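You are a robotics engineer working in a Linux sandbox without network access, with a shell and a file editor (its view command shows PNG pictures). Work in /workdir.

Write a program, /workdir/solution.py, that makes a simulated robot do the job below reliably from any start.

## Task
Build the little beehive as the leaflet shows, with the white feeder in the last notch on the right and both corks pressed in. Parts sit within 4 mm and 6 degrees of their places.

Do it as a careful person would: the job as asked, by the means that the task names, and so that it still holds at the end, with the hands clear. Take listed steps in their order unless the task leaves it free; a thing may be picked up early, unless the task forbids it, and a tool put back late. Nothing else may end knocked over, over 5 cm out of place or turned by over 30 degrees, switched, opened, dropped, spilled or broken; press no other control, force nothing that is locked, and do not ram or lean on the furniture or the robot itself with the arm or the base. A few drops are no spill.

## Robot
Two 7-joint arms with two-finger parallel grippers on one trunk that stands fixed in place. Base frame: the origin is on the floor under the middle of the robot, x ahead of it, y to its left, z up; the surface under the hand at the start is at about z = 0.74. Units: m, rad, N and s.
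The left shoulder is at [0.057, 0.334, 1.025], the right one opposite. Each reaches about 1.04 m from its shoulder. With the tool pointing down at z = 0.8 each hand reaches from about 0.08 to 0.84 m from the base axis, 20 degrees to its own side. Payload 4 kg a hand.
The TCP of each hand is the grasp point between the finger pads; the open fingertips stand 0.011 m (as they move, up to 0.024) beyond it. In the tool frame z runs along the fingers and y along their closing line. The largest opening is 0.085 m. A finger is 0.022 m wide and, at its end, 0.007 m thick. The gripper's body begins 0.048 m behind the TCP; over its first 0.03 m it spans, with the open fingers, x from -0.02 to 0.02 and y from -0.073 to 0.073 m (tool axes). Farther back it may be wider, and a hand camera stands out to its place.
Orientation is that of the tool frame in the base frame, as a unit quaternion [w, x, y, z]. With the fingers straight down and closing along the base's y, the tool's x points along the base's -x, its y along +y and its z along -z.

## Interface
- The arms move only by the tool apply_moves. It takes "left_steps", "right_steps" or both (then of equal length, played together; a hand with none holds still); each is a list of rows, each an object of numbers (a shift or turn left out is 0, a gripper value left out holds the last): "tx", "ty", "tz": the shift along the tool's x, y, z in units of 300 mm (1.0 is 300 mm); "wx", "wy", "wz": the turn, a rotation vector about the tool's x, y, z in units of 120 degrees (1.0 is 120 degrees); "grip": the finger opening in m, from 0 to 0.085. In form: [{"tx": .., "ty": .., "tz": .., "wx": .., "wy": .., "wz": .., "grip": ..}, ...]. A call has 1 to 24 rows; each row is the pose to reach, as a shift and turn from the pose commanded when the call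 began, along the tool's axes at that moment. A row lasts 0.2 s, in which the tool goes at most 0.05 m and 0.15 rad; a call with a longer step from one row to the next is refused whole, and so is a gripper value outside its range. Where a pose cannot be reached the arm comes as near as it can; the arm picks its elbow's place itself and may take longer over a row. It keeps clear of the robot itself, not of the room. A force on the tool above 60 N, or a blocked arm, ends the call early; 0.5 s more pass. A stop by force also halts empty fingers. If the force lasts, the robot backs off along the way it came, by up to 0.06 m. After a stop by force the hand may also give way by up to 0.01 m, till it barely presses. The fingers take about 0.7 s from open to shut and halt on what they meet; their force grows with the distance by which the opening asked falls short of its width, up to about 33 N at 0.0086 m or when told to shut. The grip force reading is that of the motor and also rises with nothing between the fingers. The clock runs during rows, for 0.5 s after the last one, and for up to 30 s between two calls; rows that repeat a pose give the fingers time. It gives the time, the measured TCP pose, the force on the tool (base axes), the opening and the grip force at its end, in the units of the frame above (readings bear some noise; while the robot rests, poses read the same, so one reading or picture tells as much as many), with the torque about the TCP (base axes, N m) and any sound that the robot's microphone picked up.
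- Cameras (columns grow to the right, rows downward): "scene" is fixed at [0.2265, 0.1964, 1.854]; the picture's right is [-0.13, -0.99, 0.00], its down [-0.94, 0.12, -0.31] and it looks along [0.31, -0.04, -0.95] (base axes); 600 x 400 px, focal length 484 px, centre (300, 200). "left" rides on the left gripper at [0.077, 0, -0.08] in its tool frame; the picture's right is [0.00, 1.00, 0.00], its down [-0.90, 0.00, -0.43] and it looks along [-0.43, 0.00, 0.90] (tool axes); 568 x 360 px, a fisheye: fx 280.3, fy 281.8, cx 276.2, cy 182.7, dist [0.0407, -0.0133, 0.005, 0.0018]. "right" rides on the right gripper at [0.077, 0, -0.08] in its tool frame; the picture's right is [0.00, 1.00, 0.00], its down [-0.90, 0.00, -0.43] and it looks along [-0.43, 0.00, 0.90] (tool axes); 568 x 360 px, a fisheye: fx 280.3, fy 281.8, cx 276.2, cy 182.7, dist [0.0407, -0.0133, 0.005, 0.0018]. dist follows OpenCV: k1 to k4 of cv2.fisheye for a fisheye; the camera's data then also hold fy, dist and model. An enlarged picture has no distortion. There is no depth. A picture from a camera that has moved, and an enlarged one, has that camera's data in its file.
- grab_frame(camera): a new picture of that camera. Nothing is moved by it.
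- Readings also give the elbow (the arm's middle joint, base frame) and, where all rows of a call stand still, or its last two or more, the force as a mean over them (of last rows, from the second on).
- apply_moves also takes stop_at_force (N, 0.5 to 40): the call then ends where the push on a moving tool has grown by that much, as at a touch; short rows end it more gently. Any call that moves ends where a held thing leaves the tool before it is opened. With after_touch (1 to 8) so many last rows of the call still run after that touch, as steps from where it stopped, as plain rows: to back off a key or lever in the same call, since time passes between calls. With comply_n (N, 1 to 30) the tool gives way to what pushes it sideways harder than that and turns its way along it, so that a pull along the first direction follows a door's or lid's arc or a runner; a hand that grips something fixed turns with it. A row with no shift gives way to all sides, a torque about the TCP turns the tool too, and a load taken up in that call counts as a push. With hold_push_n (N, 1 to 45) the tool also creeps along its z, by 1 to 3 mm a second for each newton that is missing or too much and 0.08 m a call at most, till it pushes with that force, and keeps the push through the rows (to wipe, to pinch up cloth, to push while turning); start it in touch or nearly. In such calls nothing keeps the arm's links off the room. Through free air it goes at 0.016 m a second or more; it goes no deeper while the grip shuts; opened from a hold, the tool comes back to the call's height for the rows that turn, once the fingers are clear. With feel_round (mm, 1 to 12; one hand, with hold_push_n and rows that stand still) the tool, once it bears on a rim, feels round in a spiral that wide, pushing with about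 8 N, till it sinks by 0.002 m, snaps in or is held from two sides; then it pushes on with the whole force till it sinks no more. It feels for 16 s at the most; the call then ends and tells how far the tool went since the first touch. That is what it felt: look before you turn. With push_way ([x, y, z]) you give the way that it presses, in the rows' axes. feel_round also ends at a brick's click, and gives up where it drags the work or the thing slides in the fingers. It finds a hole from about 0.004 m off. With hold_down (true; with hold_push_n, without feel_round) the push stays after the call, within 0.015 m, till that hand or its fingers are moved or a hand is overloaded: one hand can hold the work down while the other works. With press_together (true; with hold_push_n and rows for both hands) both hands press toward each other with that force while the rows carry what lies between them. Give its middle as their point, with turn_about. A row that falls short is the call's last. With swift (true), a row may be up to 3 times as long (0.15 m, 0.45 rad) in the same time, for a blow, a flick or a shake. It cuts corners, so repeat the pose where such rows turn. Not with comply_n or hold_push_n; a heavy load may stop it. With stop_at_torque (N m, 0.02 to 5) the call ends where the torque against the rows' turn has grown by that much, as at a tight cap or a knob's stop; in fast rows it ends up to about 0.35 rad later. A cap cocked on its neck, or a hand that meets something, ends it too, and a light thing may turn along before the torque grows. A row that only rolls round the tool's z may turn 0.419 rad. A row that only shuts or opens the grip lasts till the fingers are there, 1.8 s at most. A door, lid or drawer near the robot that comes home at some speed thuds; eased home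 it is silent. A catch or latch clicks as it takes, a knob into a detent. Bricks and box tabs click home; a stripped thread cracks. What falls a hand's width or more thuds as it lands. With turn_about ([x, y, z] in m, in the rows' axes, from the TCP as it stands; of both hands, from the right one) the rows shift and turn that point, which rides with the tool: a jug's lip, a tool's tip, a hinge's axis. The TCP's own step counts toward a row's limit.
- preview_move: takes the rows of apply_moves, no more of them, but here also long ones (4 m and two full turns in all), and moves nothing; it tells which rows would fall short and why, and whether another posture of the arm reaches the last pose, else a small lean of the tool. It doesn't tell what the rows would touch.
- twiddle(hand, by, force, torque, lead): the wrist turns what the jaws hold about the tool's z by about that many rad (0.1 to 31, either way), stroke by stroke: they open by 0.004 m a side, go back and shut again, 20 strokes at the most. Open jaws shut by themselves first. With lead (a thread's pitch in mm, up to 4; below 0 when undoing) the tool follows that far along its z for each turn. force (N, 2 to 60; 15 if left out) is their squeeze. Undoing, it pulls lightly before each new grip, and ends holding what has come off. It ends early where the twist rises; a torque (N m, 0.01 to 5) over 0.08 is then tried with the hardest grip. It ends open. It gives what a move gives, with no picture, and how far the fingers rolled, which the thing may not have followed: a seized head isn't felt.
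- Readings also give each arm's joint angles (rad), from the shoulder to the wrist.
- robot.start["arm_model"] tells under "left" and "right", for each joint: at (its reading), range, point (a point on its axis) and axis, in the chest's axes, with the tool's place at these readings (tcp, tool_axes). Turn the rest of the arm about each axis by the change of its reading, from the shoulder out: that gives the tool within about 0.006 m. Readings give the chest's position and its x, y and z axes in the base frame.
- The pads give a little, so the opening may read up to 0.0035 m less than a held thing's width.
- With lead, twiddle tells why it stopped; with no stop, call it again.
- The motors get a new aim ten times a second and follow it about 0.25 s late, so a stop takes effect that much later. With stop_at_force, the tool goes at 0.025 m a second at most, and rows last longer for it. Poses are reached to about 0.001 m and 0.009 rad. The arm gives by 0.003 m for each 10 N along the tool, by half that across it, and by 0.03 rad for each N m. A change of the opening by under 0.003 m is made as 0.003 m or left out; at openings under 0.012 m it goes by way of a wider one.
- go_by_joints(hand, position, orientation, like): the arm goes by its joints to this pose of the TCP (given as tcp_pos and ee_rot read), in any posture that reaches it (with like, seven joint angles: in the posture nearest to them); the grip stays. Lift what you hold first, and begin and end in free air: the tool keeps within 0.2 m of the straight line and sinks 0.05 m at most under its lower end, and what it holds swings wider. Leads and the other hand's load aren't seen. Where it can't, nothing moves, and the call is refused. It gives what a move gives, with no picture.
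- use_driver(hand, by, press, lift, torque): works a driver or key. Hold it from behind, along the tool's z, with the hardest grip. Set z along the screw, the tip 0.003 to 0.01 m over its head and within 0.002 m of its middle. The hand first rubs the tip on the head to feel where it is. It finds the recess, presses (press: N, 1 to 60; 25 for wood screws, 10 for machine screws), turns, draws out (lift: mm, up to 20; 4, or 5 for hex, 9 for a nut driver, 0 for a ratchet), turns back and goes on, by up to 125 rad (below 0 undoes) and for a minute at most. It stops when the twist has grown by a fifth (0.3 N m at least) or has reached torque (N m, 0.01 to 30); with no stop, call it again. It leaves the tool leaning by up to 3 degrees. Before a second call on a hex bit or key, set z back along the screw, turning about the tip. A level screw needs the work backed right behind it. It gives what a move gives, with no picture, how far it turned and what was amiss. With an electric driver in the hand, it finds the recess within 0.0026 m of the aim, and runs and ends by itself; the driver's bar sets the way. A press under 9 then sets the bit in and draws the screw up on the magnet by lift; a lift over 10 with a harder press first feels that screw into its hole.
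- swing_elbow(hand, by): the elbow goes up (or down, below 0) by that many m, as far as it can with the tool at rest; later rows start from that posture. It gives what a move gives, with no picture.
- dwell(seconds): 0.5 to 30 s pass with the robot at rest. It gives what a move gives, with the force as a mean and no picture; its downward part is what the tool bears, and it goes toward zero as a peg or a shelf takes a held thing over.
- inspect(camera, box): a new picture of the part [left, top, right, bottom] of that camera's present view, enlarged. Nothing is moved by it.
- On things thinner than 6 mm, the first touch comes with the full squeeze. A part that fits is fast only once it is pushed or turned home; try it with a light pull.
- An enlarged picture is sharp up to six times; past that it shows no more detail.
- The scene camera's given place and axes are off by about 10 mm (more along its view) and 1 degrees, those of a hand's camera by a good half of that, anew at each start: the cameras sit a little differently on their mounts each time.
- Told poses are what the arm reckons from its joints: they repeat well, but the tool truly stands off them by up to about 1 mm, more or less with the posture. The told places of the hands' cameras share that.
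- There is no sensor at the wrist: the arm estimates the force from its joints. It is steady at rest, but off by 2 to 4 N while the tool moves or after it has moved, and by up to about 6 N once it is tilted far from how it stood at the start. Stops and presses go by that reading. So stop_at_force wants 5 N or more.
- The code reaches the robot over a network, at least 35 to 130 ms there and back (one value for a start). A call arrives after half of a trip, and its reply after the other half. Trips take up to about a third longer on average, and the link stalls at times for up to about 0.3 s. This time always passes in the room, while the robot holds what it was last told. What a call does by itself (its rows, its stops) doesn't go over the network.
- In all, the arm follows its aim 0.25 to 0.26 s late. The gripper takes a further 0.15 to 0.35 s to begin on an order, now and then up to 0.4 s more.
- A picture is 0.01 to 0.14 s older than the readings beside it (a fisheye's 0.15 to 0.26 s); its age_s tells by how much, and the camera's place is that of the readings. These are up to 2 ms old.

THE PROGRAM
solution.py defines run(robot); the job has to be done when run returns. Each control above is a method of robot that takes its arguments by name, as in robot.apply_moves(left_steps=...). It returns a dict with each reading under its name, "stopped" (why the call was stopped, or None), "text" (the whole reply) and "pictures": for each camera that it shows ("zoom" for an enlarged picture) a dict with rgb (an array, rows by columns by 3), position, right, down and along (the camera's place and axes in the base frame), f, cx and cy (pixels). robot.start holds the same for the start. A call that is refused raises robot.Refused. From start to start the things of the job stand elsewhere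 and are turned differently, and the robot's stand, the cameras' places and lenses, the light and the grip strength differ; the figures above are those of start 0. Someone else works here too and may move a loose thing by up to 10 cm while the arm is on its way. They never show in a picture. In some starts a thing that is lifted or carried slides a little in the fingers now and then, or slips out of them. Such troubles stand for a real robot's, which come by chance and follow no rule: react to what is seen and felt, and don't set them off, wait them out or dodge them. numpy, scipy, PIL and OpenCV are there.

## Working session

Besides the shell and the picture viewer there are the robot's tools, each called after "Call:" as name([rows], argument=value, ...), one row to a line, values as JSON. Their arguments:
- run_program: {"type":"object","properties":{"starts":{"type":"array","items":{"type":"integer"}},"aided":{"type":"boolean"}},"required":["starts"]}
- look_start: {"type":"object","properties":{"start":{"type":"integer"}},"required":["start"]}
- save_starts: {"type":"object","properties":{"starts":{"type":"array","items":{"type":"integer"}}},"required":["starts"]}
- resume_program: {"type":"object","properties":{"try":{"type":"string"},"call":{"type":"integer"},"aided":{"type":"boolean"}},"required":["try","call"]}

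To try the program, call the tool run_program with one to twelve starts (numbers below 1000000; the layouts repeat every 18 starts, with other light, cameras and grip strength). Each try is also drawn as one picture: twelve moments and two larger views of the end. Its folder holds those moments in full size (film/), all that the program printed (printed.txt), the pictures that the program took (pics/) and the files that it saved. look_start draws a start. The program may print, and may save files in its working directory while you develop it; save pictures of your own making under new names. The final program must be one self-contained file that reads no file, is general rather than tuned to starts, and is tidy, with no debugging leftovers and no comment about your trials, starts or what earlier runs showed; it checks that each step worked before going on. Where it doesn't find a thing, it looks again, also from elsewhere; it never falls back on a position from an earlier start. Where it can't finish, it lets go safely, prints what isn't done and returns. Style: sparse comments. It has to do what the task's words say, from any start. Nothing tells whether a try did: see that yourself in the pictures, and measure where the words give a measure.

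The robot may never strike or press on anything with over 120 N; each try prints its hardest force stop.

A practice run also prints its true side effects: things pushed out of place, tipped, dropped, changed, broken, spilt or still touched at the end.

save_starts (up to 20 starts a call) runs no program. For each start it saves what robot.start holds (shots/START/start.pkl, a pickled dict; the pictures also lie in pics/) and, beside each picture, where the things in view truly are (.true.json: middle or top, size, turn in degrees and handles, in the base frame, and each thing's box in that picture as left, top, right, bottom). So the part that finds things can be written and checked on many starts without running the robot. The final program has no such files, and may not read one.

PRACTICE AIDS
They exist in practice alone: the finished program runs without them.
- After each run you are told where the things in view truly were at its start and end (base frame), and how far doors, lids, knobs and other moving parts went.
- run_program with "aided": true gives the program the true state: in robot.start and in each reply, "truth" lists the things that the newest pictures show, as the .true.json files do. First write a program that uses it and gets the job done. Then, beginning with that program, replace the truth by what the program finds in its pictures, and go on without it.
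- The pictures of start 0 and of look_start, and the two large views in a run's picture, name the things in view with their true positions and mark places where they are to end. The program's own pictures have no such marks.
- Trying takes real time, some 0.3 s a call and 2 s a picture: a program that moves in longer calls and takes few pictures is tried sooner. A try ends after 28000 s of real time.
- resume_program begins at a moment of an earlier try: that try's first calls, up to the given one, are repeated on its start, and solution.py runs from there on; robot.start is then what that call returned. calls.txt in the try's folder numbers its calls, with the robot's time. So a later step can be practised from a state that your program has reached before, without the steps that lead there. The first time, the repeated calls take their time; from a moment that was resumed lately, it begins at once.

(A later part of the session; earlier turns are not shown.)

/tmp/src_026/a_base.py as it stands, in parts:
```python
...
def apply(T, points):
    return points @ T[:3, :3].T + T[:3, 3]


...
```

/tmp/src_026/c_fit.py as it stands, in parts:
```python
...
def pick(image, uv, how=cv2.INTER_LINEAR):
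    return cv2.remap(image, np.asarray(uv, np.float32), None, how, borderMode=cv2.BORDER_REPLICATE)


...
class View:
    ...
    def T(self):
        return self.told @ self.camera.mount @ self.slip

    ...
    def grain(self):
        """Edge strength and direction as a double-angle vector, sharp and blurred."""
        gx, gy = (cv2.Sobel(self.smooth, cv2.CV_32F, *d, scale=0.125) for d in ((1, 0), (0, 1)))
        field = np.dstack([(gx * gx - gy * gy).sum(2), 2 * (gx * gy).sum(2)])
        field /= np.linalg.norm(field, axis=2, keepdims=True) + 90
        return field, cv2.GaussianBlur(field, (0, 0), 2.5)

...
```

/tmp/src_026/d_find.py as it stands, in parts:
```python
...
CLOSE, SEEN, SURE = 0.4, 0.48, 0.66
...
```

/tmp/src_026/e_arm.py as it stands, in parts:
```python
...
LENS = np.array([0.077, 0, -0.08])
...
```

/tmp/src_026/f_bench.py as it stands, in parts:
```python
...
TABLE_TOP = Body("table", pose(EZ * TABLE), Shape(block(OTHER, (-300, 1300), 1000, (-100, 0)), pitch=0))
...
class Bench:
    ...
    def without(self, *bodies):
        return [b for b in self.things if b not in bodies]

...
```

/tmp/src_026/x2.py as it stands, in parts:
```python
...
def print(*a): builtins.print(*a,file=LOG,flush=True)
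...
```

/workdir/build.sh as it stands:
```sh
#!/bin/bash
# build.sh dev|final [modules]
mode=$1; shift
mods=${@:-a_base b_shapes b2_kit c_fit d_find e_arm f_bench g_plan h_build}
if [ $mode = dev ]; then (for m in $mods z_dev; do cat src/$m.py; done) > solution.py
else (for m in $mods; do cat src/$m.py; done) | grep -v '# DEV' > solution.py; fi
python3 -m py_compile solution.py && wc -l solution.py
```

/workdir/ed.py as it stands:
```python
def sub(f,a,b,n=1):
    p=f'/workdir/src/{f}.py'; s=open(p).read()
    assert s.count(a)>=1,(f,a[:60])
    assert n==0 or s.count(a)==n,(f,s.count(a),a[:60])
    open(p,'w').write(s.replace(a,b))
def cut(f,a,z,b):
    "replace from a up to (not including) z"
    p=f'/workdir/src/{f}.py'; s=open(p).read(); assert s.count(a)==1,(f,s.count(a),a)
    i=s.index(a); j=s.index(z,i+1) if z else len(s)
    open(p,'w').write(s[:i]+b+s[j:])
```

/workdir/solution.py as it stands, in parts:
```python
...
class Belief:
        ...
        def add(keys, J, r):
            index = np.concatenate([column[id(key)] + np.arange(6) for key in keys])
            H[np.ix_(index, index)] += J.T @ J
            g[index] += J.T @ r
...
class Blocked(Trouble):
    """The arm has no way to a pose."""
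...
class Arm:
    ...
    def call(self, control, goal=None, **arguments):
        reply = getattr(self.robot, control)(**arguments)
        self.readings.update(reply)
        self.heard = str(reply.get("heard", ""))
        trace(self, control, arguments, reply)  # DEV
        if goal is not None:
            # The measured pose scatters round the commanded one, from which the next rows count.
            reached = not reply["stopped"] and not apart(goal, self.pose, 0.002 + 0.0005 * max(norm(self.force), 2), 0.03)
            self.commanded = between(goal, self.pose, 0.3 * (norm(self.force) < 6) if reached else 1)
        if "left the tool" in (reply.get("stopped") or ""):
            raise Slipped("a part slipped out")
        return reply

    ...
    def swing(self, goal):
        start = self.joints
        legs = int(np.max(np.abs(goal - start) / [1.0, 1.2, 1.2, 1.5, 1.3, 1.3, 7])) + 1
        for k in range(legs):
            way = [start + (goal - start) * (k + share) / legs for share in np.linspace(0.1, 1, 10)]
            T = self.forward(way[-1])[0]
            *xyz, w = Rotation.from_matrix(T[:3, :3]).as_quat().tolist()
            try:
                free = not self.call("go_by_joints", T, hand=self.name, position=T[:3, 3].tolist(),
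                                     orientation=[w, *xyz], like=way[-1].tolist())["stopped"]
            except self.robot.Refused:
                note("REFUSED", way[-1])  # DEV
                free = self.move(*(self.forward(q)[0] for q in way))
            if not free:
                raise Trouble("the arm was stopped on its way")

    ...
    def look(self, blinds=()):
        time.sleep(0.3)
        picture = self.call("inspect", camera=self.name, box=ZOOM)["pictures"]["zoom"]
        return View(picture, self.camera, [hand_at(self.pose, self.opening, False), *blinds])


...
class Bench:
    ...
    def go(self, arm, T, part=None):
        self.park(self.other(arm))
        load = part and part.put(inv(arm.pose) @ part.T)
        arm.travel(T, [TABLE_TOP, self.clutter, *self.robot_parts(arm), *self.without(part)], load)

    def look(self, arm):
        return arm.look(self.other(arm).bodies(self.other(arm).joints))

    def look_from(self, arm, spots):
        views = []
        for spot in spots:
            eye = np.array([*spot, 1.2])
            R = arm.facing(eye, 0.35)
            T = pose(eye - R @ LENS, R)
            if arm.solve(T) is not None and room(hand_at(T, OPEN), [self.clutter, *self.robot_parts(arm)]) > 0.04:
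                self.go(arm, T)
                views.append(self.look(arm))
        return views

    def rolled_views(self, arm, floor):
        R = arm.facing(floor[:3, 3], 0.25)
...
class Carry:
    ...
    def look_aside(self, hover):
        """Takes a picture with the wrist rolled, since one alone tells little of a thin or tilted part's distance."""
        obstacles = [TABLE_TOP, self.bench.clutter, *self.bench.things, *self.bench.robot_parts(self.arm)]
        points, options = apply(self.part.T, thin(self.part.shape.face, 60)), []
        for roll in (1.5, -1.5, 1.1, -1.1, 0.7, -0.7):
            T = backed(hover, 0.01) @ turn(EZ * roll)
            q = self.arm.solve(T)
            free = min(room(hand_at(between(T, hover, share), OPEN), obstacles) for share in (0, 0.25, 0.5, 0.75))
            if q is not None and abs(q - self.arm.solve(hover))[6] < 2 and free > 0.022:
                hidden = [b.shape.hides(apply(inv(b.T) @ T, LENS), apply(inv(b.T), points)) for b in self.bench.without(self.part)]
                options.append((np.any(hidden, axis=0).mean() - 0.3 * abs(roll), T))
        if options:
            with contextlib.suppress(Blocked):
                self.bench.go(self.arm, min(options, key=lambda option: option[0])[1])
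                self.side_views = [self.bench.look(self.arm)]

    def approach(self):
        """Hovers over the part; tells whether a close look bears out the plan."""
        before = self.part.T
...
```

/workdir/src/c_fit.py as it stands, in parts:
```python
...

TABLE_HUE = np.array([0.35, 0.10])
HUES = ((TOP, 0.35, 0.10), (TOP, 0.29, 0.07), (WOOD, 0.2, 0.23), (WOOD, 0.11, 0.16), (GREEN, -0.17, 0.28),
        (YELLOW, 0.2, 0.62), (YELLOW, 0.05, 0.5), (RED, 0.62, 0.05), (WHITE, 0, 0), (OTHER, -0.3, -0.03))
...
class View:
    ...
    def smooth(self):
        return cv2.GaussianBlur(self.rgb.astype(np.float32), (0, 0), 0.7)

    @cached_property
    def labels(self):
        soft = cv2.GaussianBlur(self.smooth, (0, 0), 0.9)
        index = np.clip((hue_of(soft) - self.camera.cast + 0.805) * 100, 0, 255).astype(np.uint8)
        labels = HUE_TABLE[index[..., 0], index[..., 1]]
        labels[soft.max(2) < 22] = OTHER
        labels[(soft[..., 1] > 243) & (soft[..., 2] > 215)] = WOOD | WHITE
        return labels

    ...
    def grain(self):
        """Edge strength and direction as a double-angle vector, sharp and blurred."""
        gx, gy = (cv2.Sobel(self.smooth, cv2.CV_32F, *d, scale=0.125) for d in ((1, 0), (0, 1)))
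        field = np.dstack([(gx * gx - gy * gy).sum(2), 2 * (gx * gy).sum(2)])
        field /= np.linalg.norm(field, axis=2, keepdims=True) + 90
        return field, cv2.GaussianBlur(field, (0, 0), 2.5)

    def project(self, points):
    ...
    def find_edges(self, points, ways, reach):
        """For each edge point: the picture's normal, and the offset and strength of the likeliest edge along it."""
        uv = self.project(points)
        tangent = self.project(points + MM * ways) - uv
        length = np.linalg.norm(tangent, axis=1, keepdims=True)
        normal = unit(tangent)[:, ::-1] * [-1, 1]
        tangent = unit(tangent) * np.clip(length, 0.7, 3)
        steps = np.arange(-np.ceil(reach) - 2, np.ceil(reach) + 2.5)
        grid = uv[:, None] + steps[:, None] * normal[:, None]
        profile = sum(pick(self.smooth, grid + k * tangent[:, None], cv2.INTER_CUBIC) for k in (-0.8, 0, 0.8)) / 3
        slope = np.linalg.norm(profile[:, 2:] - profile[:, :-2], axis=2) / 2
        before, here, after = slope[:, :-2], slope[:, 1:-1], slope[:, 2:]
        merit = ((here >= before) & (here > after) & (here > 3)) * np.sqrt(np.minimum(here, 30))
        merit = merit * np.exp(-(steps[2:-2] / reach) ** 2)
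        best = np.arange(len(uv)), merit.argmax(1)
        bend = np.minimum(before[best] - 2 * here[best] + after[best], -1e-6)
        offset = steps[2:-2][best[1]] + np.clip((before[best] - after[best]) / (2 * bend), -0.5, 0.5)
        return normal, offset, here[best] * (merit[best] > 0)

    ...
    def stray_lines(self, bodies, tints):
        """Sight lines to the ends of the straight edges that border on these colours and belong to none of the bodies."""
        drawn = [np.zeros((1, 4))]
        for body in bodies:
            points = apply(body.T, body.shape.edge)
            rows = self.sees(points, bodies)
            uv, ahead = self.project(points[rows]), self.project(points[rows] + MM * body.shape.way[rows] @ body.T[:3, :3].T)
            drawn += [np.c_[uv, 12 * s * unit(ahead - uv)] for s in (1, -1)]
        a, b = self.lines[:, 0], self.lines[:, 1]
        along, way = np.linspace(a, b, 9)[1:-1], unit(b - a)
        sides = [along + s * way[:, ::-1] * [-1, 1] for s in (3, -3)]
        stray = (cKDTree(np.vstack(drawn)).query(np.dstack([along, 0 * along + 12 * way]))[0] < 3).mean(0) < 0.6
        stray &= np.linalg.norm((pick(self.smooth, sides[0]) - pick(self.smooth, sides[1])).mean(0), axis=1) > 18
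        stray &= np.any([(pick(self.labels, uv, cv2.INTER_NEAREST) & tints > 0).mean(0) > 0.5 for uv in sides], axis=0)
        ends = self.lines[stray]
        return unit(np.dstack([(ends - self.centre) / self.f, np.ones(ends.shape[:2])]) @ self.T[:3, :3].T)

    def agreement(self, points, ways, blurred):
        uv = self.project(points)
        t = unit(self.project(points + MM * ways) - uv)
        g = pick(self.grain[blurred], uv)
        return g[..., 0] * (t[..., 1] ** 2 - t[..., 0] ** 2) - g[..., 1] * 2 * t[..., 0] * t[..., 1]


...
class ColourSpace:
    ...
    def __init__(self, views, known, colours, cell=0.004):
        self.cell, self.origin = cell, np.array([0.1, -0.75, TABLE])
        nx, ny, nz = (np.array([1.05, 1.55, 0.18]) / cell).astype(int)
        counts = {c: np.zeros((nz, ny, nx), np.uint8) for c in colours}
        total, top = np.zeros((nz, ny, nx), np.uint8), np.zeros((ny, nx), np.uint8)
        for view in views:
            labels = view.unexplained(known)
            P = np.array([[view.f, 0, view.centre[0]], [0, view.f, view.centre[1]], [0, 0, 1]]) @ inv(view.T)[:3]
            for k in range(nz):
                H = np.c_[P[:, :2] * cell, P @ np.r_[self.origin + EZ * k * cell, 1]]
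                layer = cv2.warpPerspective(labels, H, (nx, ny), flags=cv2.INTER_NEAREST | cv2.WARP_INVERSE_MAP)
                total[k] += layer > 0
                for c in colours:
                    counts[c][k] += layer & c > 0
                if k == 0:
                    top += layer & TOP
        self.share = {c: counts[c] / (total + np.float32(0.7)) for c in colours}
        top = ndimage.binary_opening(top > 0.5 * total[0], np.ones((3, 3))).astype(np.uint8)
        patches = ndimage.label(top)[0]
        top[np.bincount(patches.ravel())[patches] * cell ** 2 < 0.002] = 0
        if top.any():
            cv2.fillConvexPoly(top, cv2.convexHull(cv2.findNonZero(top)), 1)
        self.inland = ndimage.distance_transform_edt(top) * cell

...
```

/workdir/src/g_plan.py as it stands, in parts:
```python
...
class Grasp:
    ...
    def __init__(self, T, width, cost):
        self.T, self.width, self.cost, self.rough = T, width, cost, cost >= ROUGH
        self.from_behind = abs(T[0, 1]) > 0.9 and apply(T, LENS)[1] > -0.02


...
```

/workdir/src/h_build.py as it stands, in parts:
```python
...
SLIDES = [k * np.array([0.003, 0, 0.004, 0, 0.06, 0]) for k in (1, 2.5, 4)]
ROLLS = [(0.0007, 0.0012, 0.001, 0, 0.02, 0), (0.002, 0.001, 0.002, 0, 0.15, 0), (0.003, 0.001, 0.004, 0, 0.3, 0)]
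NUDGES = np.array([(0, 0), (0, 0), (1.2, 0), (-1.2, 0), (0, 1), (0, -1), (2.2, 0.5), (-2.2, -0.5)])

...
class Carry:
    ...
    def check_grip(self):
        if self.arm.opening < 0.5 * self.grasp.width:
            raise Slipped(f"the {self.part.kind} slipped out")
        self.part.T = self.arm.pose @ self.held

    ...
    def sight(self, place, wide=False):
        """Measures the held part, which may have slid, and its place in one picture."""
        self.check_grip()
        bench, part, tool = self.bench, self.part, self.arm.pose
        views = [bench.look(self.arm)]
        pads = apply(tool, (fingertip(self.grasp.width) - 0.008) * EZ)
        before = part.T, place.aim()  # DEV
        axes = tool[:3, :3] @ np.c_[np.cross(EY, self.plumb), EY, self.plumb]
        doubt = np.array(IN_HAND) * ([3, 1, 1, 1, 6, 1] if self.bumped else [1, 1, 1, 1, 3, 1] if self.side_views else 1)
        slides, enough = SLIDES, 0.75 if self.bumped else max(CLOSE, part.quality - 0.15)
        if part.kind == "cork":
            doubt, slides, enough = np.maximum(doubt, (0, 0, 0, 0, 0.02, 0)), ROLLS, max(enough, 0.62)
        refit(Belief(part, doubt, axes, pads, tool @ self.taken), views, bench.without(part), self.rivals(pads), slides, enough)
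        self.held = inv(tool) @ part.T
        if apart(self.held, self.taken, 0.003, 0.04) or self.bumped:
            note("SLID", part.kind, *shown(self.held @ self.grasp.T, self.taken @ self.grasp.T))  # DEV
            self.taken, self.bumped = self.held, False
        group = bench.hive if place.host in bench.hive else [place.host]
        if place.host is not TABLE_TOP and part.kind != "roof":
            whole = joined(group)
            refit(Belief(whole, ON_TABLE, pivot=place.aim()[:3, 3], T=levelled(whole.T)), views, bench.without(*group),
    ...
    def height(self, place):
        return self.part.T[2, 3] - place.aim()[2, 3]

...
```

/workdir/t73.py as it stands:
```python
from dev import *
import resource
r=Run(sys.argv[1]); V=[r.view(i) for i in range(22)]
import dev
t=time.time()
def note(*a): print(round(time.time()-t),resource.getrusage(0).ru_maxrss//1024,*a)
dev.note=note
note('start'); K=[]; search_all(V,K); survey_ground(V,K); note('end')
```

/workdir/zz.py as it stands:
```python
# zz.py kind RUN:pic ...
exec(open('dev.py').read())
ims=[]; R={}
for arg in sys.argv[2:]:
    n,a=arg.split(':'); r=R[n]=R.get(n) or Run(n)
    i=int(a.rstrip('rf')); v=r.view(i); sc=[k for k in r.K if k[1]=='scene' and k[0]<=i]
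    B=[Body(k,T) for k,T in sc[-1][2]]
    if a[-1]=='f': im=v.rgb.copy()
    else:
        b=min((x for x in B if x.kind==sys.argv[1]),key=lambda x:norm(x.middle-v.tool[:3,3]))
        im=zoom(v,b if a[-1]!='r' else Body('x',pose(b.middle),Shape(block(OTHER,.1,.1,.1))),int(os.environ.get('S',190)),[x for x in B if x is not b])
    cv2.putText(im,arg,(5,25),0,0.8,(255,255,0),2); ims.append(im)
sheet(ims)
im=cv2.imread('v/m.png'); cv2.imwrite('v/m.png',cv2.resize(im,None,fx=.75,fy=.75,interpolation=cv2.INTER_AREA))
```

```bash
cd /workdir; cat > e9.py <<'EOF'
from ed import *
sub('c_fit','''        return cv2.GaussianBlur(self.rgb.astype(np.float32), (0, 0), 0.7)
''','''        return cv2.GaussianBlur(self.rgb * FINE, (0, 0), 0.7).astype(np.int16)

    def colour(self, uv):
        return pick(self.smooth, uv, cv2.INTER_CUBIC) / FINE
''')
sub('c_fit','soft = cv2.GaussianBlur(self.smooth,','soft = cv2.GaussianBlur(self.smooth / FINE,')
sub('c_fit','cv2.Sobel(self.smooth,','cv2.Sobel(self.smooth / FINE,')
sub('c_fit','''        return field, cv2.GaussianBlur(field, (0, 0), 2.5)
''','''        return [(127 * f + 127.5).astype(np.uint8) for f in (field, cv2.GaussianBlur(field, (0, 0), 2.5))]
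''')
sub('c_fit','sharp and blurred."""','sharp and blurred, in bytes."""')
sub('c_fit','g = pick(self.grain[blurred], uv)','g = pick(self.grain[blurred], uv) / np.float32(127) - 1')
sub('c_fit','pick(self.smooth, grid + k * tangent[:, None], cv2.INTER_CUBIC)','self.colour(grid + k * tangent[:, None])')
sub('c_fit','(pick(self.smooth, sides[0]) - pick(self.smooth, sides[1]))','(self.colour(sides[0]) - self.colour(sides[1]))')
sub('c_fit','''TABLE_HUE = np.array([0.35, 0.10])
''','''FINE = np.float32(64)
TABLE_HUE = np.array([0.35, 0.10])
''')
sub('c_fit','''        self.share = {c: counts[c] / (total + np.float32(0.7)) for c in colours}
''','''        self.share = {c: counts[c] / (total + np.float16(0.7)) for c in colours}
''')
EOF
python3 e9.py; timeout 400 python3 -u t73.py 027_start266 | cut -c1-150; awk '/ pic 21$/,/ pic 30$/' runs/027_start264/log.txt | grep -v '^search' | cut -c1-130 | head -44;  S=300 timeout 100 python3 zz.py gate 027_start264:22 027_start264:23 027_start264:24 027_start264:25 027_start264:27 027_start264:27r
```

```text
0 130 start
2 227 search floor [0.79]
3 237 search roof [0.72]
4 237 search screen [0.81]
9 260 search stand [0.64, 0.5, 0.4, 0.28]
12 260 search front [0.72]
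14 260 search rack [0.23]
17 260 search back [0.63, 0.24, 0.28, 0.43]
18 260 search side [0.73, 0.75]
19 260 search strip [0.81]
21 260 search gate [0.86]
35 261 search post [0.82, 0.78, 0.73, 0.45, 0.38, 0.42, 0.32, 0.34, 0.91]
35 261 search cork [0.82, 0.9]
36 261 search rack [0.44, 0.44, 0.72]
37 261 end
   #50 pic 21
calibrated 4 3 [    2.7     0.4     4.9   -12.7    -2.3    -9.1   530.9   -76.2 -1670.8     0.1    -0.1     0.1    -0.1    -0.1   
FOUND stand 0.00 gate 0.62 []
JOB gate [0.521 0.181 0.764] to table left 10.2 0.0031000000000000003 [45. 10.]
   #51 115s/502 r jgo [ 430.2 -476.3 1040.3] F [0.5 1.5 2.3] o 0.0853 q [-0.32  0.14  0.07  1.74 -0.02  1.14 -1.83]
   #52 119s/504 r jgo [ 158.7 -625.6 1096.6] F [ 1.5  0.2 -0.1] o 0.0853 q [-0.9  -0.01  0.35  1.71  0.    1.44 -1.6 ]
   #53 123s/508 l jgo [ 456.5  495.7 1038.6] F [ 0.8 -0.6 -1.4] o 0.0853 q [-0.13  0.5   0.09  1.3   0.28  1.63 -0.54]
   #54 128s/511 l jgo [515.   83.4 922.2] F [ 0.7 -0.3 -1.1] o 0.0853 q [ 0.79  1.02 -0.01  0.9   0.54  1.82  0.54]
   #55 129s/512 l move [514.7  83.6 852.6] F [ 1.9  1.4 -1.2] o 0.0853
   #56 pic 22
   #57 131s/517 l move [514.5  82.9 963.3] F [ 0.8 -1.5 -0.4] o 0.0853
   #58 136s/520 l jgo [514.4  90.7 954.9] F [ 0.4  2.  -0.3] o 0.0853 q [ 0.79  0.97  0.02  0.89  0.53  1.86 -0.51]
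   #59 137s/521 l move [514.7  90.8 846.4] F [ 0.5 -1.   0.2] o 0.0853
   #60 pic 23
stereo 0.78 0.78 [-1.7 -1.8  1.7] [-1.4 -2.8 -3.5]
spot gate 0.77 [1.4 1.8 1.9] [-3.  -2.3  2.9]
   #61 140s/525 l grip 0.013 [514.5  90.7 846.4] F [ 0.7 -0.7 -2.2] o 0.0132
   #62 143s/528 l move stop_at_f=7.0 [515.6 129.2 812.7] F [-0.5  0.1 -0.1] o 0.0132
   #63 pic 24
stereo 0.87 0.82 [-0.3 -0.4  0.6] [-0.2 -0.9 -0.7]
spot gate 0.87 [-0.4 -0.9  0.6] [-0.1 -0.7 -1.3]
   #64 145s/531 l move stop_at_f=7.0 [513.3 133.2 809.3] F [ 1.1 -0.8 -0.2] o 0.0132
   #65 147s/533 l move stop_at_f=7.0 [513.9 147.9 792.2] F [0.1 0.3 0.7] o 0.0132
   #66 149s/534 l move stop_at_f=7.0 [513.7 156.4 783.4] F [ 0.8  0.3 -1.1] o 0.0132
   #67 151s/536 l grip 0.000 [513.9 156.2 783.8] F [ 0.3  1.6 -0.3] o 0.0027
   #68 154s/539 l move stop_at_f=12 [513.8 156.1 837.9] F [ 0.4 -0.2 -1. ] o 0.0027
   #69 156s/543 l move [513.1 155.9 947.7] F [ 1.2 -1.3 -2.1] o 0.0027
   #70 159s/547 l jgo [495.7 318.3 983.6] F [-0.1 -1.6  0.2] o 0.0027 q [ 0.18  0.53  0.04  1.4   0.17  1.46 -1.07]
   #71 162s/550 l jgo [ 458.1  436.9 1047.5] F [ 2.1  0.1 -2.2] o 0.0027 q [-0.39  0.25  0.01  1.58 -0.18  1.31 -1.57]
   #72 163s/552 l move [458.6 437.8 827.6] F [ 0.6 -0.1  0.9] o 0.0027
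   #73 pic 25
   held 0.77 [ 0.3  0.  -0.1] [-0.  -0.1 -0. ] off [ 0.6  0.3 32.3] [-0.1  0.  -0.1]
   #74 167s/557 l move stop_at_f=7.0 [458.4 436.9 805.8] F [ 2.6 -1.2  2. ] o 0.0027
   #75 pic 26
SLID gate [3.3 0.8 0.1] [ -0.1 -12.2   0.1]
   held 0.86 [ 2.5 -3.6 -7. ] [-10.9  -5.3  -0. ] off [ 2.9 -4.3  3.4] [-11.1  -5.3  -0.2]
   #76 169s/562 l move stop_at_f=7.0 [459.  434.1 806.6] F [ 1.6  1.1 -0.1] o 0.0027
   #77 pic 27
   held 0.86 [-0.4 -0.4  0.2] [-0.   0.1  0. ] off [-0.2 -0.3 11.6] [ 0.1 -0.  -0.1]
   #78 172s/566 l move stop_at_f=7.0 [459.5 434.1 801.9] F [-0.7 -1.4  1.7] o 0.0027 STOP stopped in row 2 (left hand): the force 
RETRY gate 0.006859373587506545
   #79 174s/568 l move stop_at_f=15 [459.7 433.8 827.5] F [ 1.6  0.4 -0.8] o 0.0027
   #80 pic 28
SLID gate [-0.6 -0.4 -0.1] [ 0. -0.  0.]
```

View /workdir/v/m.png

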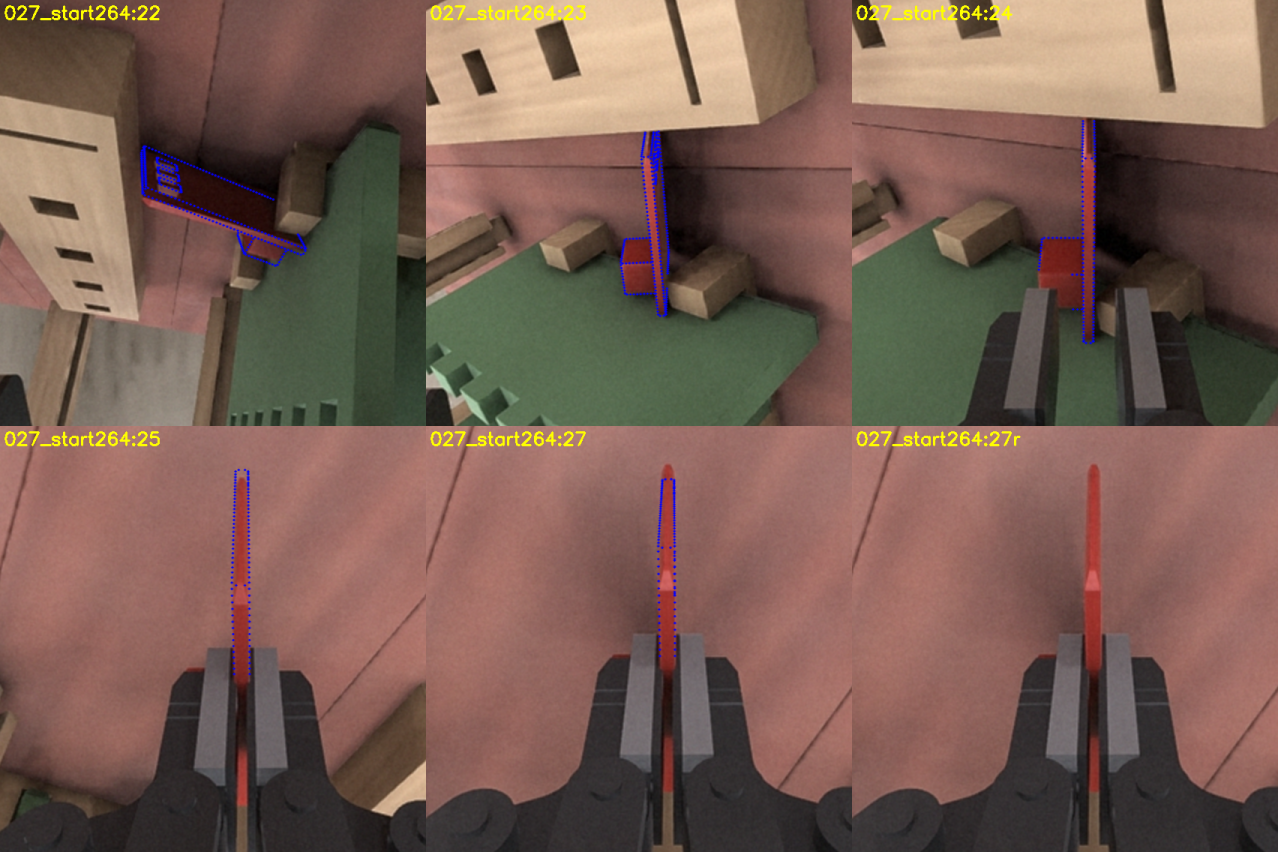

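```bash
cd /workdir; awk '/^JOB gate/,/ pic 50$/' runs/027_start271/log.txt | head -150 | grep -E 'JOB|spot|RETRY|down|STOP|held.* 2[6-9]\.[0-9]\] \[' | cut -c1-140 | head -40;  S=300 timeout 100 python3 zz.py gate 027_start271:24 027_start271:27 027_start271:27r; for d in runs/02[4567]_*; do awk -v d=${d:5} '/^JOB/{if(j)print d,j,n; j=""; n=0} /^JOB gate.* strip /{j=$0} /^RETRY/{n++}' $d/log.txt | sed 's/JOB gate \[[^]]*\]//'; done
```

```text
JOB gate [0.726 0.163 0.744] to strip left 5.1 0.045 [34. 40.]
spot gate 0.89 [ 0.6 -0.4 -0.2] [ 0.6  0.4 -0.1]
spot gate 0.87 [-0.1  0.2  0.1] [ 0.2  0.1 -0.2]
   held 0.86 [ 0.   0.4 -0.1] [-0.  0.  0.] off [-0.6 -0.3 27.7] [0.  0.2 0.2]
   held 0.86 [-0.1 -0.  -0.1] [-0.  0.  0.] off [-0.5 -0.4 28.2] [0.  0.2 0.2]
   held 0.84 [ 0.2 -0.1  0.1] [ 0.1 -0.  -0. ] off [ 0.7  0.4 28.5] [ 0.2 -0.2 -0.3]
   held 0.84 [-0.  -0.3 -0.1] [-0.1  0.   0. ] off [ 0.9  0.2 28.7] [ 0.2 -0.2 -0.3]
   #82 174s/563 l move stop_at_f=7.0 [636.2 311.  841.6] F [-0.9 -1.3  0.8] o 0.0449 STOP stopped in row 6 (left hand): the force on the too
RETRY gate 0.02679411273636534
   held 0.85 [ 0.2 -0.1 -0.2] [-0.1  0.  -0. ] off [-0.1  0.3 28.8] [-0.  -0.1  0.1]
   #89 185s/579 l move stop_at_f=7.0 [636.6 311.3 841.9] F [-1.5 -0.6  0.9] o 0.0449 STOP stopped in row 5 (left hand): the force on the too
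RETRY gate 0.02764630227000997
   #96 195s/595 l move stop_at_f=7.0 [637.  310.8 841.7] F [-1.2  0.3  0.9] o 0.0449 STOP stopped in row 6 (left hand): the force on the too
RETRY gate 0.025716299550664456
   held 0.85 [-0.   0.2 -0.1] [-0.  0.  0.] off [ 0.1  1.3 27.5] [ 0.1 -0.1  0.1]
   #103 206s/614 l move stop_at_f=7.0 [636.9 312.4 841.8] F [0.  0.3 1.3] o 0.0449 STOP stopped in row 6 (left hand): the force on the tool 
RETRY gate 0.026451810357753458
   held 0.84 [-0.3  0.  -0. ] [-0. -0. -0.] off [ 1.  -0.  28.2] [ 0.1 -0.1 -0.3]
   #110 219s/635 l move stop_at_f=7.0 [637.7 311.2 841.7] F [-1.1 -1.2  0.9] o 0.0449 STOP stopped in row 6 (left hand): the force on the to
RETRY gate 0.026193036155626293
   held 0.86 [-0.2 -0.2  0.1] [ 0. -0.  0.] off [-0.8  0.1 28.2] [-0.1  0.  -0.2]
   #117 229s/654 l move stop_at_f=7.0 [635.8 311.7 841.8] F [-1.1 -0.6  0.7] o 0.0449 STOP stopped in row 6 (left hand): the force on the to
RETRY gate 0.025998229781109217
   held 0.83 [-0.2  0.3 -0.2] [-0.1  0.   0. ] off [ 0.1 -2.2 28.1] [-0.1  0.  -0.1]
JOB gate [0.639 0.33  0.78 ] to front left 2.0 0.0178 [20. 20.]
024_start217  to strip left 5.1 0.045 [33. 40.] 0
024_start222  to strip left 5.4 0.045 [24. 50.] 0
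024_start225  to strip left 7.5 0.045 [33. 40.] 0
024_start230  to strip left 5.9 0.045 [23. 50.] 5
025_start240  to strip left 5.3 0.045 [24. 50.] 0
025_start247  to strip left 7.7 0.045 [15. 60.] 0
025_start248  to strip left 6.0 0.045 [23. 50.] 0
025_start250  to strip left 8.4 0.045 [23. 50.] 2
025_start251  to strip left 5.6 0.045 [34. 40.] 0
026_start253  to strip left 5.1 0.045 [34. 40.] 0
026_start258  to strip left 5.3 0.045 [24. 50.] 0
026_start261  to strip left 7.9 0.045 [33. 40.] 2
027_start265  to strip left 7.7 0.045 [15. 60.] 0
027_start268  to strip left 8.4 0.045 [23. 50.] 0
027_start271  to strip left 5.1 0.045 [34. 40.] 6
```

View /workdir/v/m.png

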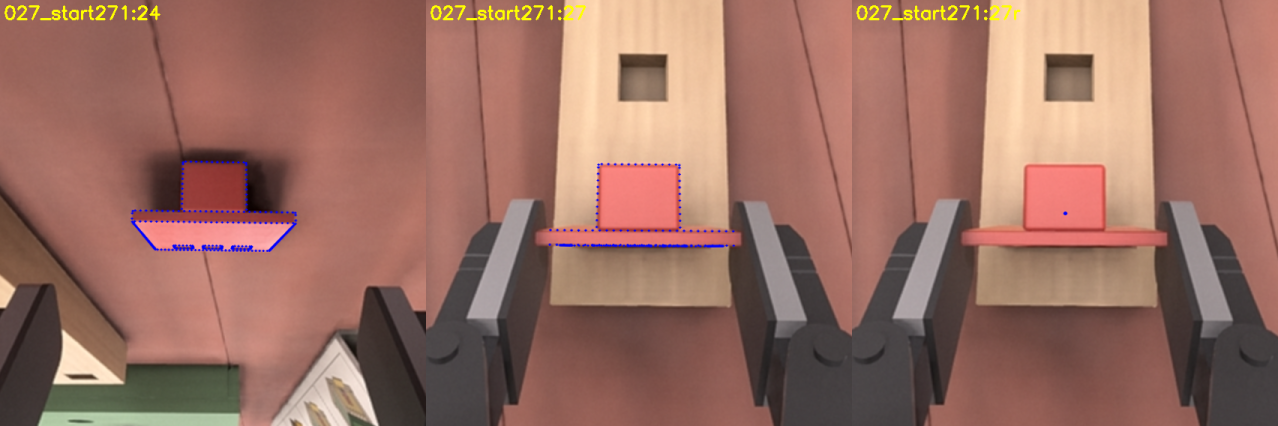

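```bash
cd /workdir; cat > e9.py <<'EOF'
from ed import *
sub('g_plan','''        self.from_behind = abs(T[0, 1]) > 0.9 and apply(T, LENS)[1] > -0.02
''','''        self.edge_on = abs(T[1, 1]) > 0.9
        self.from_behind = not self.edge_on and apply(T, LENS)[1] > -0.02
''')
sub('h_build','''        slides, enough = SLIDES, 0.75 if self.bumped else max(CLOSE, part.quality - 0.15)
''','''        rivals, slides, enough = self.rivals(pads), SLIDES, 0.75 if self.bumped else max(CLOSE, part.quality - 0.15)
        if part.kind == "gate" and self.grasp.edge_on:
            rivals, enough = rivals[:1], CLOSE
''')
sub('h_build','bench.without(part), self.rivals(pads), slides','bench.without(part), rivals, slides')
sub('h_build','''            self.check_grip()
            note("RETRY"''','''            self.check_grip()
            if place.host is TABLE_TOP and self.height(place) < 0.01:
                return
            note("RETRY"''')
sub('h_build','(2.2, 0.5), (-2.2, -0.5)])','(2.2, 0.5), (-2.2, -0.5), (3.2, 0), (-3.2, 0)])')
EOF
python3 e9.py; ./build.sh dev; awk '/ pic 127$/,/ pic 146$/' runs/027_start269/log.txt | grep -E 'JOB|spot|RETRY|down|STOP|held|SLID|SITS' | cut -c1-130 | head -30;  timeout 200 python3 -u t72.py 027_start269:130 027_start269:133
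```

```text
2342 solution.py
spot gate 0.83 [-0.5  0.3  0.7] [0.2 1.7 0.2]
spot gate 0.87 [-0.2 -0.1 -0.4] [-0.1  0.   0. ]
SLID gate [-5.5 -0.6  7.1] [0.  3.2 0. ]
   held 0.72 [ 1.4 -0.7 -8.2] [-0.1  3.2 -0. ] off [-16.7  -0.5  42.2] [-0.  -2.4 -0. ]
   held 0.68 [-0.2 -0.2  0.3] [-0.   0.1 -0. ] off [-4.2 -0.7 29.2] [-0.2 -3.  -0.2]
   held 0.65 [-0.  -0.2 -0.1] [-0. -0. -0.] off [ 1.5 -0.5 20.8] [-0.  -2.5 -0.1]
   held 0.66 [-0.   0.1  0.1] [ 0.   0.1 -0. ] off [ 1.5 -0.5 21. ] [-0.  -2.6 -0.1]
   held 0.71 [ 0.1 -0.  -0. ] [-0.  -0.1  0. ] off [ 1.6 -0.5 20.9] [-0.  -2.7 -0.1]
   held 0.69 [0.  0.1 0.1] [ 0. -0. -0.] off [ 1.7  0.6 21.2] [ 0.  -2.5 -0.1]
   held 0.65 [ 0.   0.2 -0.1] [ 0. -0.  0.] off [ 0.4 -0.3 13.1] [ 0.  -0.8 -0.2]
   #457 795s/1295 l move stop_at_f=7.0 [568.4 -64.7 879. ] F [-0.2 -1.1  0.3] o 0.018 STOP stopped in row 2 (left hand): the force
RETRY gate 0.013276476757107747
SLID gate [ 0.7  0.1 -0.6] [-0. -0.  0.]
   held 0.68 [-0.6  0.1  0.4] [ 0. -0. -0.] off [-0.7 -0.2 48.8] [ 0.  -1.2  0.4]
   held 0.71 [-0.  -0.1  0.4] [-0.   0.1  0. ] off [-18.9   0.5  49.9] [-0.1 -5.5 -0.1]
   held 0.66 [-0.   0.1 -0.1] [ 0. -0. -0.] off [-4.2  0.  28.5] [ 0.  -3.2 -0.1]
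   held 0.69 [-0.2 -0.3  0.1] [-0.   0.2 -0. ] off [ 1.3 -0.1 20.8] [ 0.2 -2.7  0.1]
   held 0.66 [ 0.3 -0.1 -0.1] [-0.  -0.3 -0. ] off [ 0.7  0.2 14. ] [ 0.1 -1.1  0. ]
   #468 809s/1321 l move stop_at_f=7.0 [569.  -64.  878.9] F [-0.6 -1.2 -1. ] o 0.018 STOP stopped in row 2 (left hand): the force
RETRY gate 0.014144954099251317
SLID gate [ 0.4 -0.2 -0.5] [ 0.  -0.2  0. ]
   held 0.72 [-0.2  0.1  0.2] [ 0.  -0.1  0. ] off [-0.4  0.5 48.7] [ 0.3 -1.  -0.1]
   held 0.68 [-0.1  0.3  0.1] [0.  0.1 0. ] off [-17.4  -0.5  49.7] [-0.2 -5.3 -0. ]
   held 0.67 [-0.1  0.2 -0.3] [ 0.  -0.1  0. ] off [-3.4 -0.  29.4] [ 0.1 -3.2 -0.2]
   held 0.74 [-0.1 -0.2  0.7] [-0.   0.3 -0. ] off [ 1.9 -0.3 20.9] [-0.3 -2.2 -0.3]
027_start269:130 tilt 5 used [-4.5 -0.6  6.5] 3.0 [((0.71, -2.0, 3.0, 2), 1), ((0.67, 1.0, -1.0, 2), 1), ((0.67, -4.0, 6.0, 3), 1), ((0.62, 2.0, -1.0, 1), 1), ((0.61, -7.0, 10.0, 4), 1)]
027_start269:133 tilt 5 used [-4.5 -0.8  6.1] 3.1 [((0.69, -4.0, 5.0, 4), 1), ((0.68, -7.0, 9.0, 4), 1), ((0.63, 2.0, 10.0, -4), 1), ((0.63, -1.0, 3.0, 2), 1), ((0.63, -6.0, 9.0, 0), 1)]
```

```bash
cd /workdir; cat > e9.py <<'EOF'
from ed import *
sub('e_arm','''        reply = getattr(self.robot, control)(**arguments)
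''','''        try:
            reply = getattr(self.robot, control)(**arguments)
        except self.robot.Refused as refusal:
            raise Blocked(f"{control} was refused") from refusal
''')
sub('e_arm','''            except self.robot.Refused:
''','''            except Blocked:
''')
sub('f_bench','''                self.go(arm, T)
                views.append(self.look(arm))
        return views

    def rolled''','''                with contextlib.suppress(Blocked):
                    self.go(arm, T)
                    views.append(self.look(arm))
        return views or [self.look(arm)]

    def rolled''')
EOF
python3 e9.py; ./build.sh final; python3 -m pyflakes solution.py 2>&1 | head; grep -n -E 'note\(|keep\(|trace\(|shown\(|DEV|open\(' solution.py; awk '{if(length>125)n++; if(length>m)m=length} END{print n,m}' solution.py; grep -n '#' solution.py | grep -v -- '-----' | cut -c1-160; python3 - <<'EOF'
import ast,re
s=open('/workdir/solution.py').read(); t=ast.parse(s)
names=set()
for n in ast.walk(t):
    if isinstance(n,(ast.FunctionDef,ast.ClassDef)): names.add(n.name)
    if isinstance(n,ast.Name) and isinstance(n.ctx,ast.Store): names.add(n.id)
    if isinstance(n,ast.Attribute) and isinstance(n.ctx,ast.Store): names.add(n.attr)
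    if isinstance(n,ast.alias): names.add(n.asname or n.name)
print('once:',[n for n in names if len(re.findall(r'\b'+n+r'\b',s))<2])
for f in ast.walk(t):
    if isinstance(f,ast.FunctionDef):
        st={n.id for n in ast.walk(f) if isinstance(n,ast.Name) and isinstance(n.ctx,ast.Store)}|{a.arg for a in f.args.args}
        ld={n.id for n in ast.walk(f) if isinstance(n,ast.Name) and isinstance(n.ctx,ast.Load)}
        if st-ld-{'_','self'}: print(f.name,st-ld-{'_','self'})
EOF
cat src/b_shapes.py
```

```text
2291 solution.py
python3.13: No module named pyflakes
15 131
958:        # On the table, a cork cannot stay slightly tilted.
1066:        # The wide one is the leaflet, which leans back.
1252:            # The measured pose scatters round the commanded one, from which the next rows count.
1638:            # A hand that reaches over the wall has to let the gate slide the last bit.
1643:        # Over a far slot, a flat part leans toward the robot, or the wrist would be out of reach.
1742:    # To a camera behind the gate, the front wall hides its rails.
1870:        # A part that was moved along its length still matches in part.
2024:        # A miss is likeliest along the line of sight.
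2039:            # An arm that still presses would sink as the fingers open.
once: []
# ---------------------------------------------------------------- shapes (millimetres)

TOP, WOOD, GREEN, YELLOW, RED, WHITE, OTHER = (1 << k for k in range(7))
ANY = WOOD | GREEN | YELLOW | RED | WHITE | OTHER


def block(colour, x, y, z, holes=()):
    """Boxes that make up a block with square holes; a single number is a half width."""
    def span(*ranges):
        return np.array([(-r, r) if np.isscalar(r) else sorted(r) for r in ranges], float).T
    pieces = [span(x, y, z)]
    for hole in holes:
        h, kept = span(*hole), []
        for b in pieces:
            if np.any(h[0] >= b[1]) or np.any(h[1] <= b[0]):
                kept.append(b)
                continue
            for axis, side in itertools.product((2, 0, 1), (0, 1)):
                if b[0, axis] < h[side, axis] < b[1, axis]:
                    kept.append(b.copy())
                    kept[-1][1 - side, axis] = b[side, axis] = h[side, axis]
        pieces = kept
    return [(b[0] * MM, b[1] * MM, colour) for b in pieces]


def around(c, r):
    return c - r, c + r


class Shape:
    """A union of boxes, with sample points on its edges and faces."""

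    def __init__(self, boxes, rings=(), pitch=3.0, drums=(), faint_above=np.inf):
        self.lo, self.hi, self.colours = (np.array(a) for a in zip(*boxes))
        picks = np.array(list(itertools.product((False, True), repeat=3)))
        self.bound(np.where(picks, self.hi[:, None], self.lo[:, None]))
        if pitch:
            self.sample_edges(rings, pitch * MM, drums)
            self.sample_faces(2 * pitch * MM)
            self.faint = self.edge[:, 2] > faint_above * MM
            self.skin = np.vstack([self.edge[::3], thin(self.face, 250)])
            self.slack = np.zeros(len(self.skin))

    def bound(self, corners):
        lo, hi = corners.min((0, 1)), corners.max((0, 1))
        self.corners, self.middle, self.half, self.radius = corners, (lo + hi) / 2, (hi - lo) / 2, norm(hi - lo) / 2

    @cached_property
    def outward(self):
        """Which face points have nothing of the shape in front of them."""
        return ~np.any([self.inside(self.face + far * self.normal) for far in np.arange(0.002, 0.05, 0.0035)], axis=0)

    def inside(self, p):
        p = p[..., None, :]
        return ((p > self.lo) & (p < self.hi)).all(-1).any(-1)

    def sample_edges(self, rings, pitch, drums):
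        """A point on a drum has a bulge, its normal, and is an edge only where the sight line grazes it."""
        points, ways, self.ribs = [], [], []
        for a in () if drums else range(3):
            b, c = (a + 1) % 3, (a + 2) % 3
            cuts = np.unique(np.r_[self.lo[:, a], self.hi[:, a]].round(6))
            lines = {(u, v) for lo, hi in zip(self.lo.round(6), self.hi.round(6))
                     for u in (lo[b], hi[b]) for v in (lo[c], hi[c])}
            for u, v in sorted(lines):
                probe = np.zeros((4, len(cuts) - 1, 3))
                probe[..., a] = (cuts[1:] + cuts[:-1]) / 2
                probe[..., b] = u + 1e-5 * np.array([[1], [1], [-1], [-1]])
                probe[..., c] = v + 1e-5 * np.array([[1], [-1], [1], [-1]])
                change = np.diff(np.r_[0, self.inside(probe).sum(0) == 1, 0].astype(int))
                for start, end in zip(cuts[change > 0], cuts[change < 0]):
                    n = max(1, round((end - start) / pitch))
                    p = np.zeros((n, 3))
                    p[:, a], p[:, b], p[:, c] = start + (np.arange(n) + 0.5) * (end - start) / n, u, v
                    points.append(p)
                    ways.append(np.tile(np.eye(3)[a], (n, 1)))
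                    ends = np.roll([(start, u, v), (end, u, v)], a, axis=1)
                    self.ribs += [(end - start, along_line(*pair)) for pair in (ends, ends[::-1])]
        radial = np.array([rot(EZ * PI * k / 14)[0] for k in range(28)])
        for *centre, r in rings:
            points.append((centre + r * radial) * MM)
            ways.append(np.cross(EZ, radial))
        bulges = [np.zeros_like(p) for p in points] + [radial] * len(drums)
        points += [(z * EZ + r * radial) * MM for z, r in drums]
        ways += [0 * radial + EZ] * len(drums)
        self.edge, self.way, self.bulge = np.vstack(points), np.vstack(ways), np.vstack(bulges)

    def sample_faces(self, pitch):
        points, normals, colours = [], [], []
        for (lo, hi, colour), a, side in itertools.product(zip(self.lo, self.hi, self.colours), range(3), (-1, 1)):
            counts = np.maximum(1, np.round((hi - lo) / pitch)).astype(int)
            ticks = [l + (np.arange(n) + 0.5001) * (h - l) / n for l, h, n in zip(lo, hi, counts)]
            ticks[a] = [hi[a] if side > 0 else lo[a]]
            normal = side * np.eye(3)[a]
            p = np.stack(np.meshgrid(*ticks), -1).reshape(-1, 3)
            p = p[~self.inside(p + 1e-5 * normal)]
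            points.append(p)
            normals.append(np.tile(normal, (len(p), 1)))
            colours += [colour] * len(p)
        self.face, self.normal, self.tint = np.vstack(points), np.vstack(normals), np.array(colours)

    def hides(self, eye, points, grow=0.0):
        """Which sight lines from the eye to the points pass through the shape."""
        ray = points - eye
        step = 1 / np.where(np.abs(ray) < 1e-9, 1e-9, ray)
        last = 1 - 0.0008 / np.linalg.norm(ray, axis=1)

        def crossed(lo, hi, rows):
            a, b = (lo - grow - eye) * step[rows, None], (hi + grow - eye) * step[rows, None]
            enter, leave = np.minimum(a, b).max(2), np.maximum(a, b).min(2)
            return ((enter < leave - 1e-6) & (enter < last[rows, None]) & (leave > 0)).any(1)
        hit = crossed(self.middle - self.half, self.middle + self.half, slice(None))
        hit[hit] = crossed(self.lo, self.hi, hit.copy())
        return hit

    def distance(self, points):
        d = np.maximum(self.lo - points[:, None], points[:, None] - self.hi)
        return (np.linalg.norm(np.maximum(d, 0), axis=2) + np.minimum(d.max(2), 0)).min(1)


class Group(Shape):
    """Bodies that move as one, in the frame of the first."""

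    def __init__(self, bodies):
        self.members = [b.put(inv(bodies[0].T) @ b.T) for b in bodies]
        corners, self.edge, self.face = (np.concatenate([apply(m.T, getattr(m.shape, name)) for m in self.members])
                                         for name in ("corners", "edge", "face"))
        self.way, self.bulge, self.normal = (np.concatenate([getattr(m.shape, name) @ m.T[:3, :3].T for m in self.members])
                                             for name in ("way", "bulge", "normal"))
        self.tint, self.faint = (np.concatenate([getattr(m.shape, name) for m in self.members]) for name in ("tint", "faint"))
        self.bound(corners)

    def inside(self, p):
        return np.any([m.shape.inside(apply(inv(m.T), p)) for m in self.members], axis=0)

    def hides(self, eye, points, grow=0.0):
        hit = np.zeros(len(points), bool)
        for m in self.members[::-1]:
            hit[~hit] = m.shape.hides(apply(inv(m.T), eye), apply(inv(m.T), points[~hit]), grow)
        return hit


class Body:
    def __init__(self, kind, T, shape=None):
        self.kind, self.T, self.shape = kind, T, shape or SHAPES[kind]
        self.quality = 0.0

    @property
    def middle(self):
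        return apply(self.T, self.shape.middle)

    @property
    def bottom(self):
        return apply(self.T, self.shape.corners)[..., 2].min()

    def put(self, T):
        return Body(self.kind, T, self.shape)


def joined(bodies):
    return Body(bodies[0].kind, bodies[0].T, Group(bodies) if len(bodies) > 1 else bodies[0].shape)


def carry(bodies, T):
    """Moves the first body to a pose, and the others with it."""
    change = T @ inv(bodies[0].T)
    for body in bodies:
        body.T = change @ body.T
```

```bash
cd /workdir && ./build.sh dev && (timeout 500 python3 -u t15.py 0 2>&1 | tail -8); ./build.sh final; wc -l solution.py; ls runs | tail -5
```

```text
2346 solution.py
Stopped: a cork is not pressed home. Not done: pressing the corks.
0 839 72 {}
2291 solution.py
2291 solution.py
027_start271
027_start272
027_start273
027_start274
027_start275
```

```bash
cd /workdir && timeout 60 python3 -c "
import ast,sys
s=open('solution.py').read()
ast.parse(s)
print(len(s.splitlines()))
"; grep -n "open(\|pickle\|imwrite\|np.save\|print(" solution.py | head -20; free -m; pgrep -af python | head
```

```text
2291
2291:    print(f"Stopped: {problem}. Not done: {', '.join([*left, 'pressing the corks'])}." if problem else "The hive is built.")
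               total        used        free      shared  buff/cache   available
Mem:            3984         393        3513          13         330        3591
Swap:              0           0           0
```

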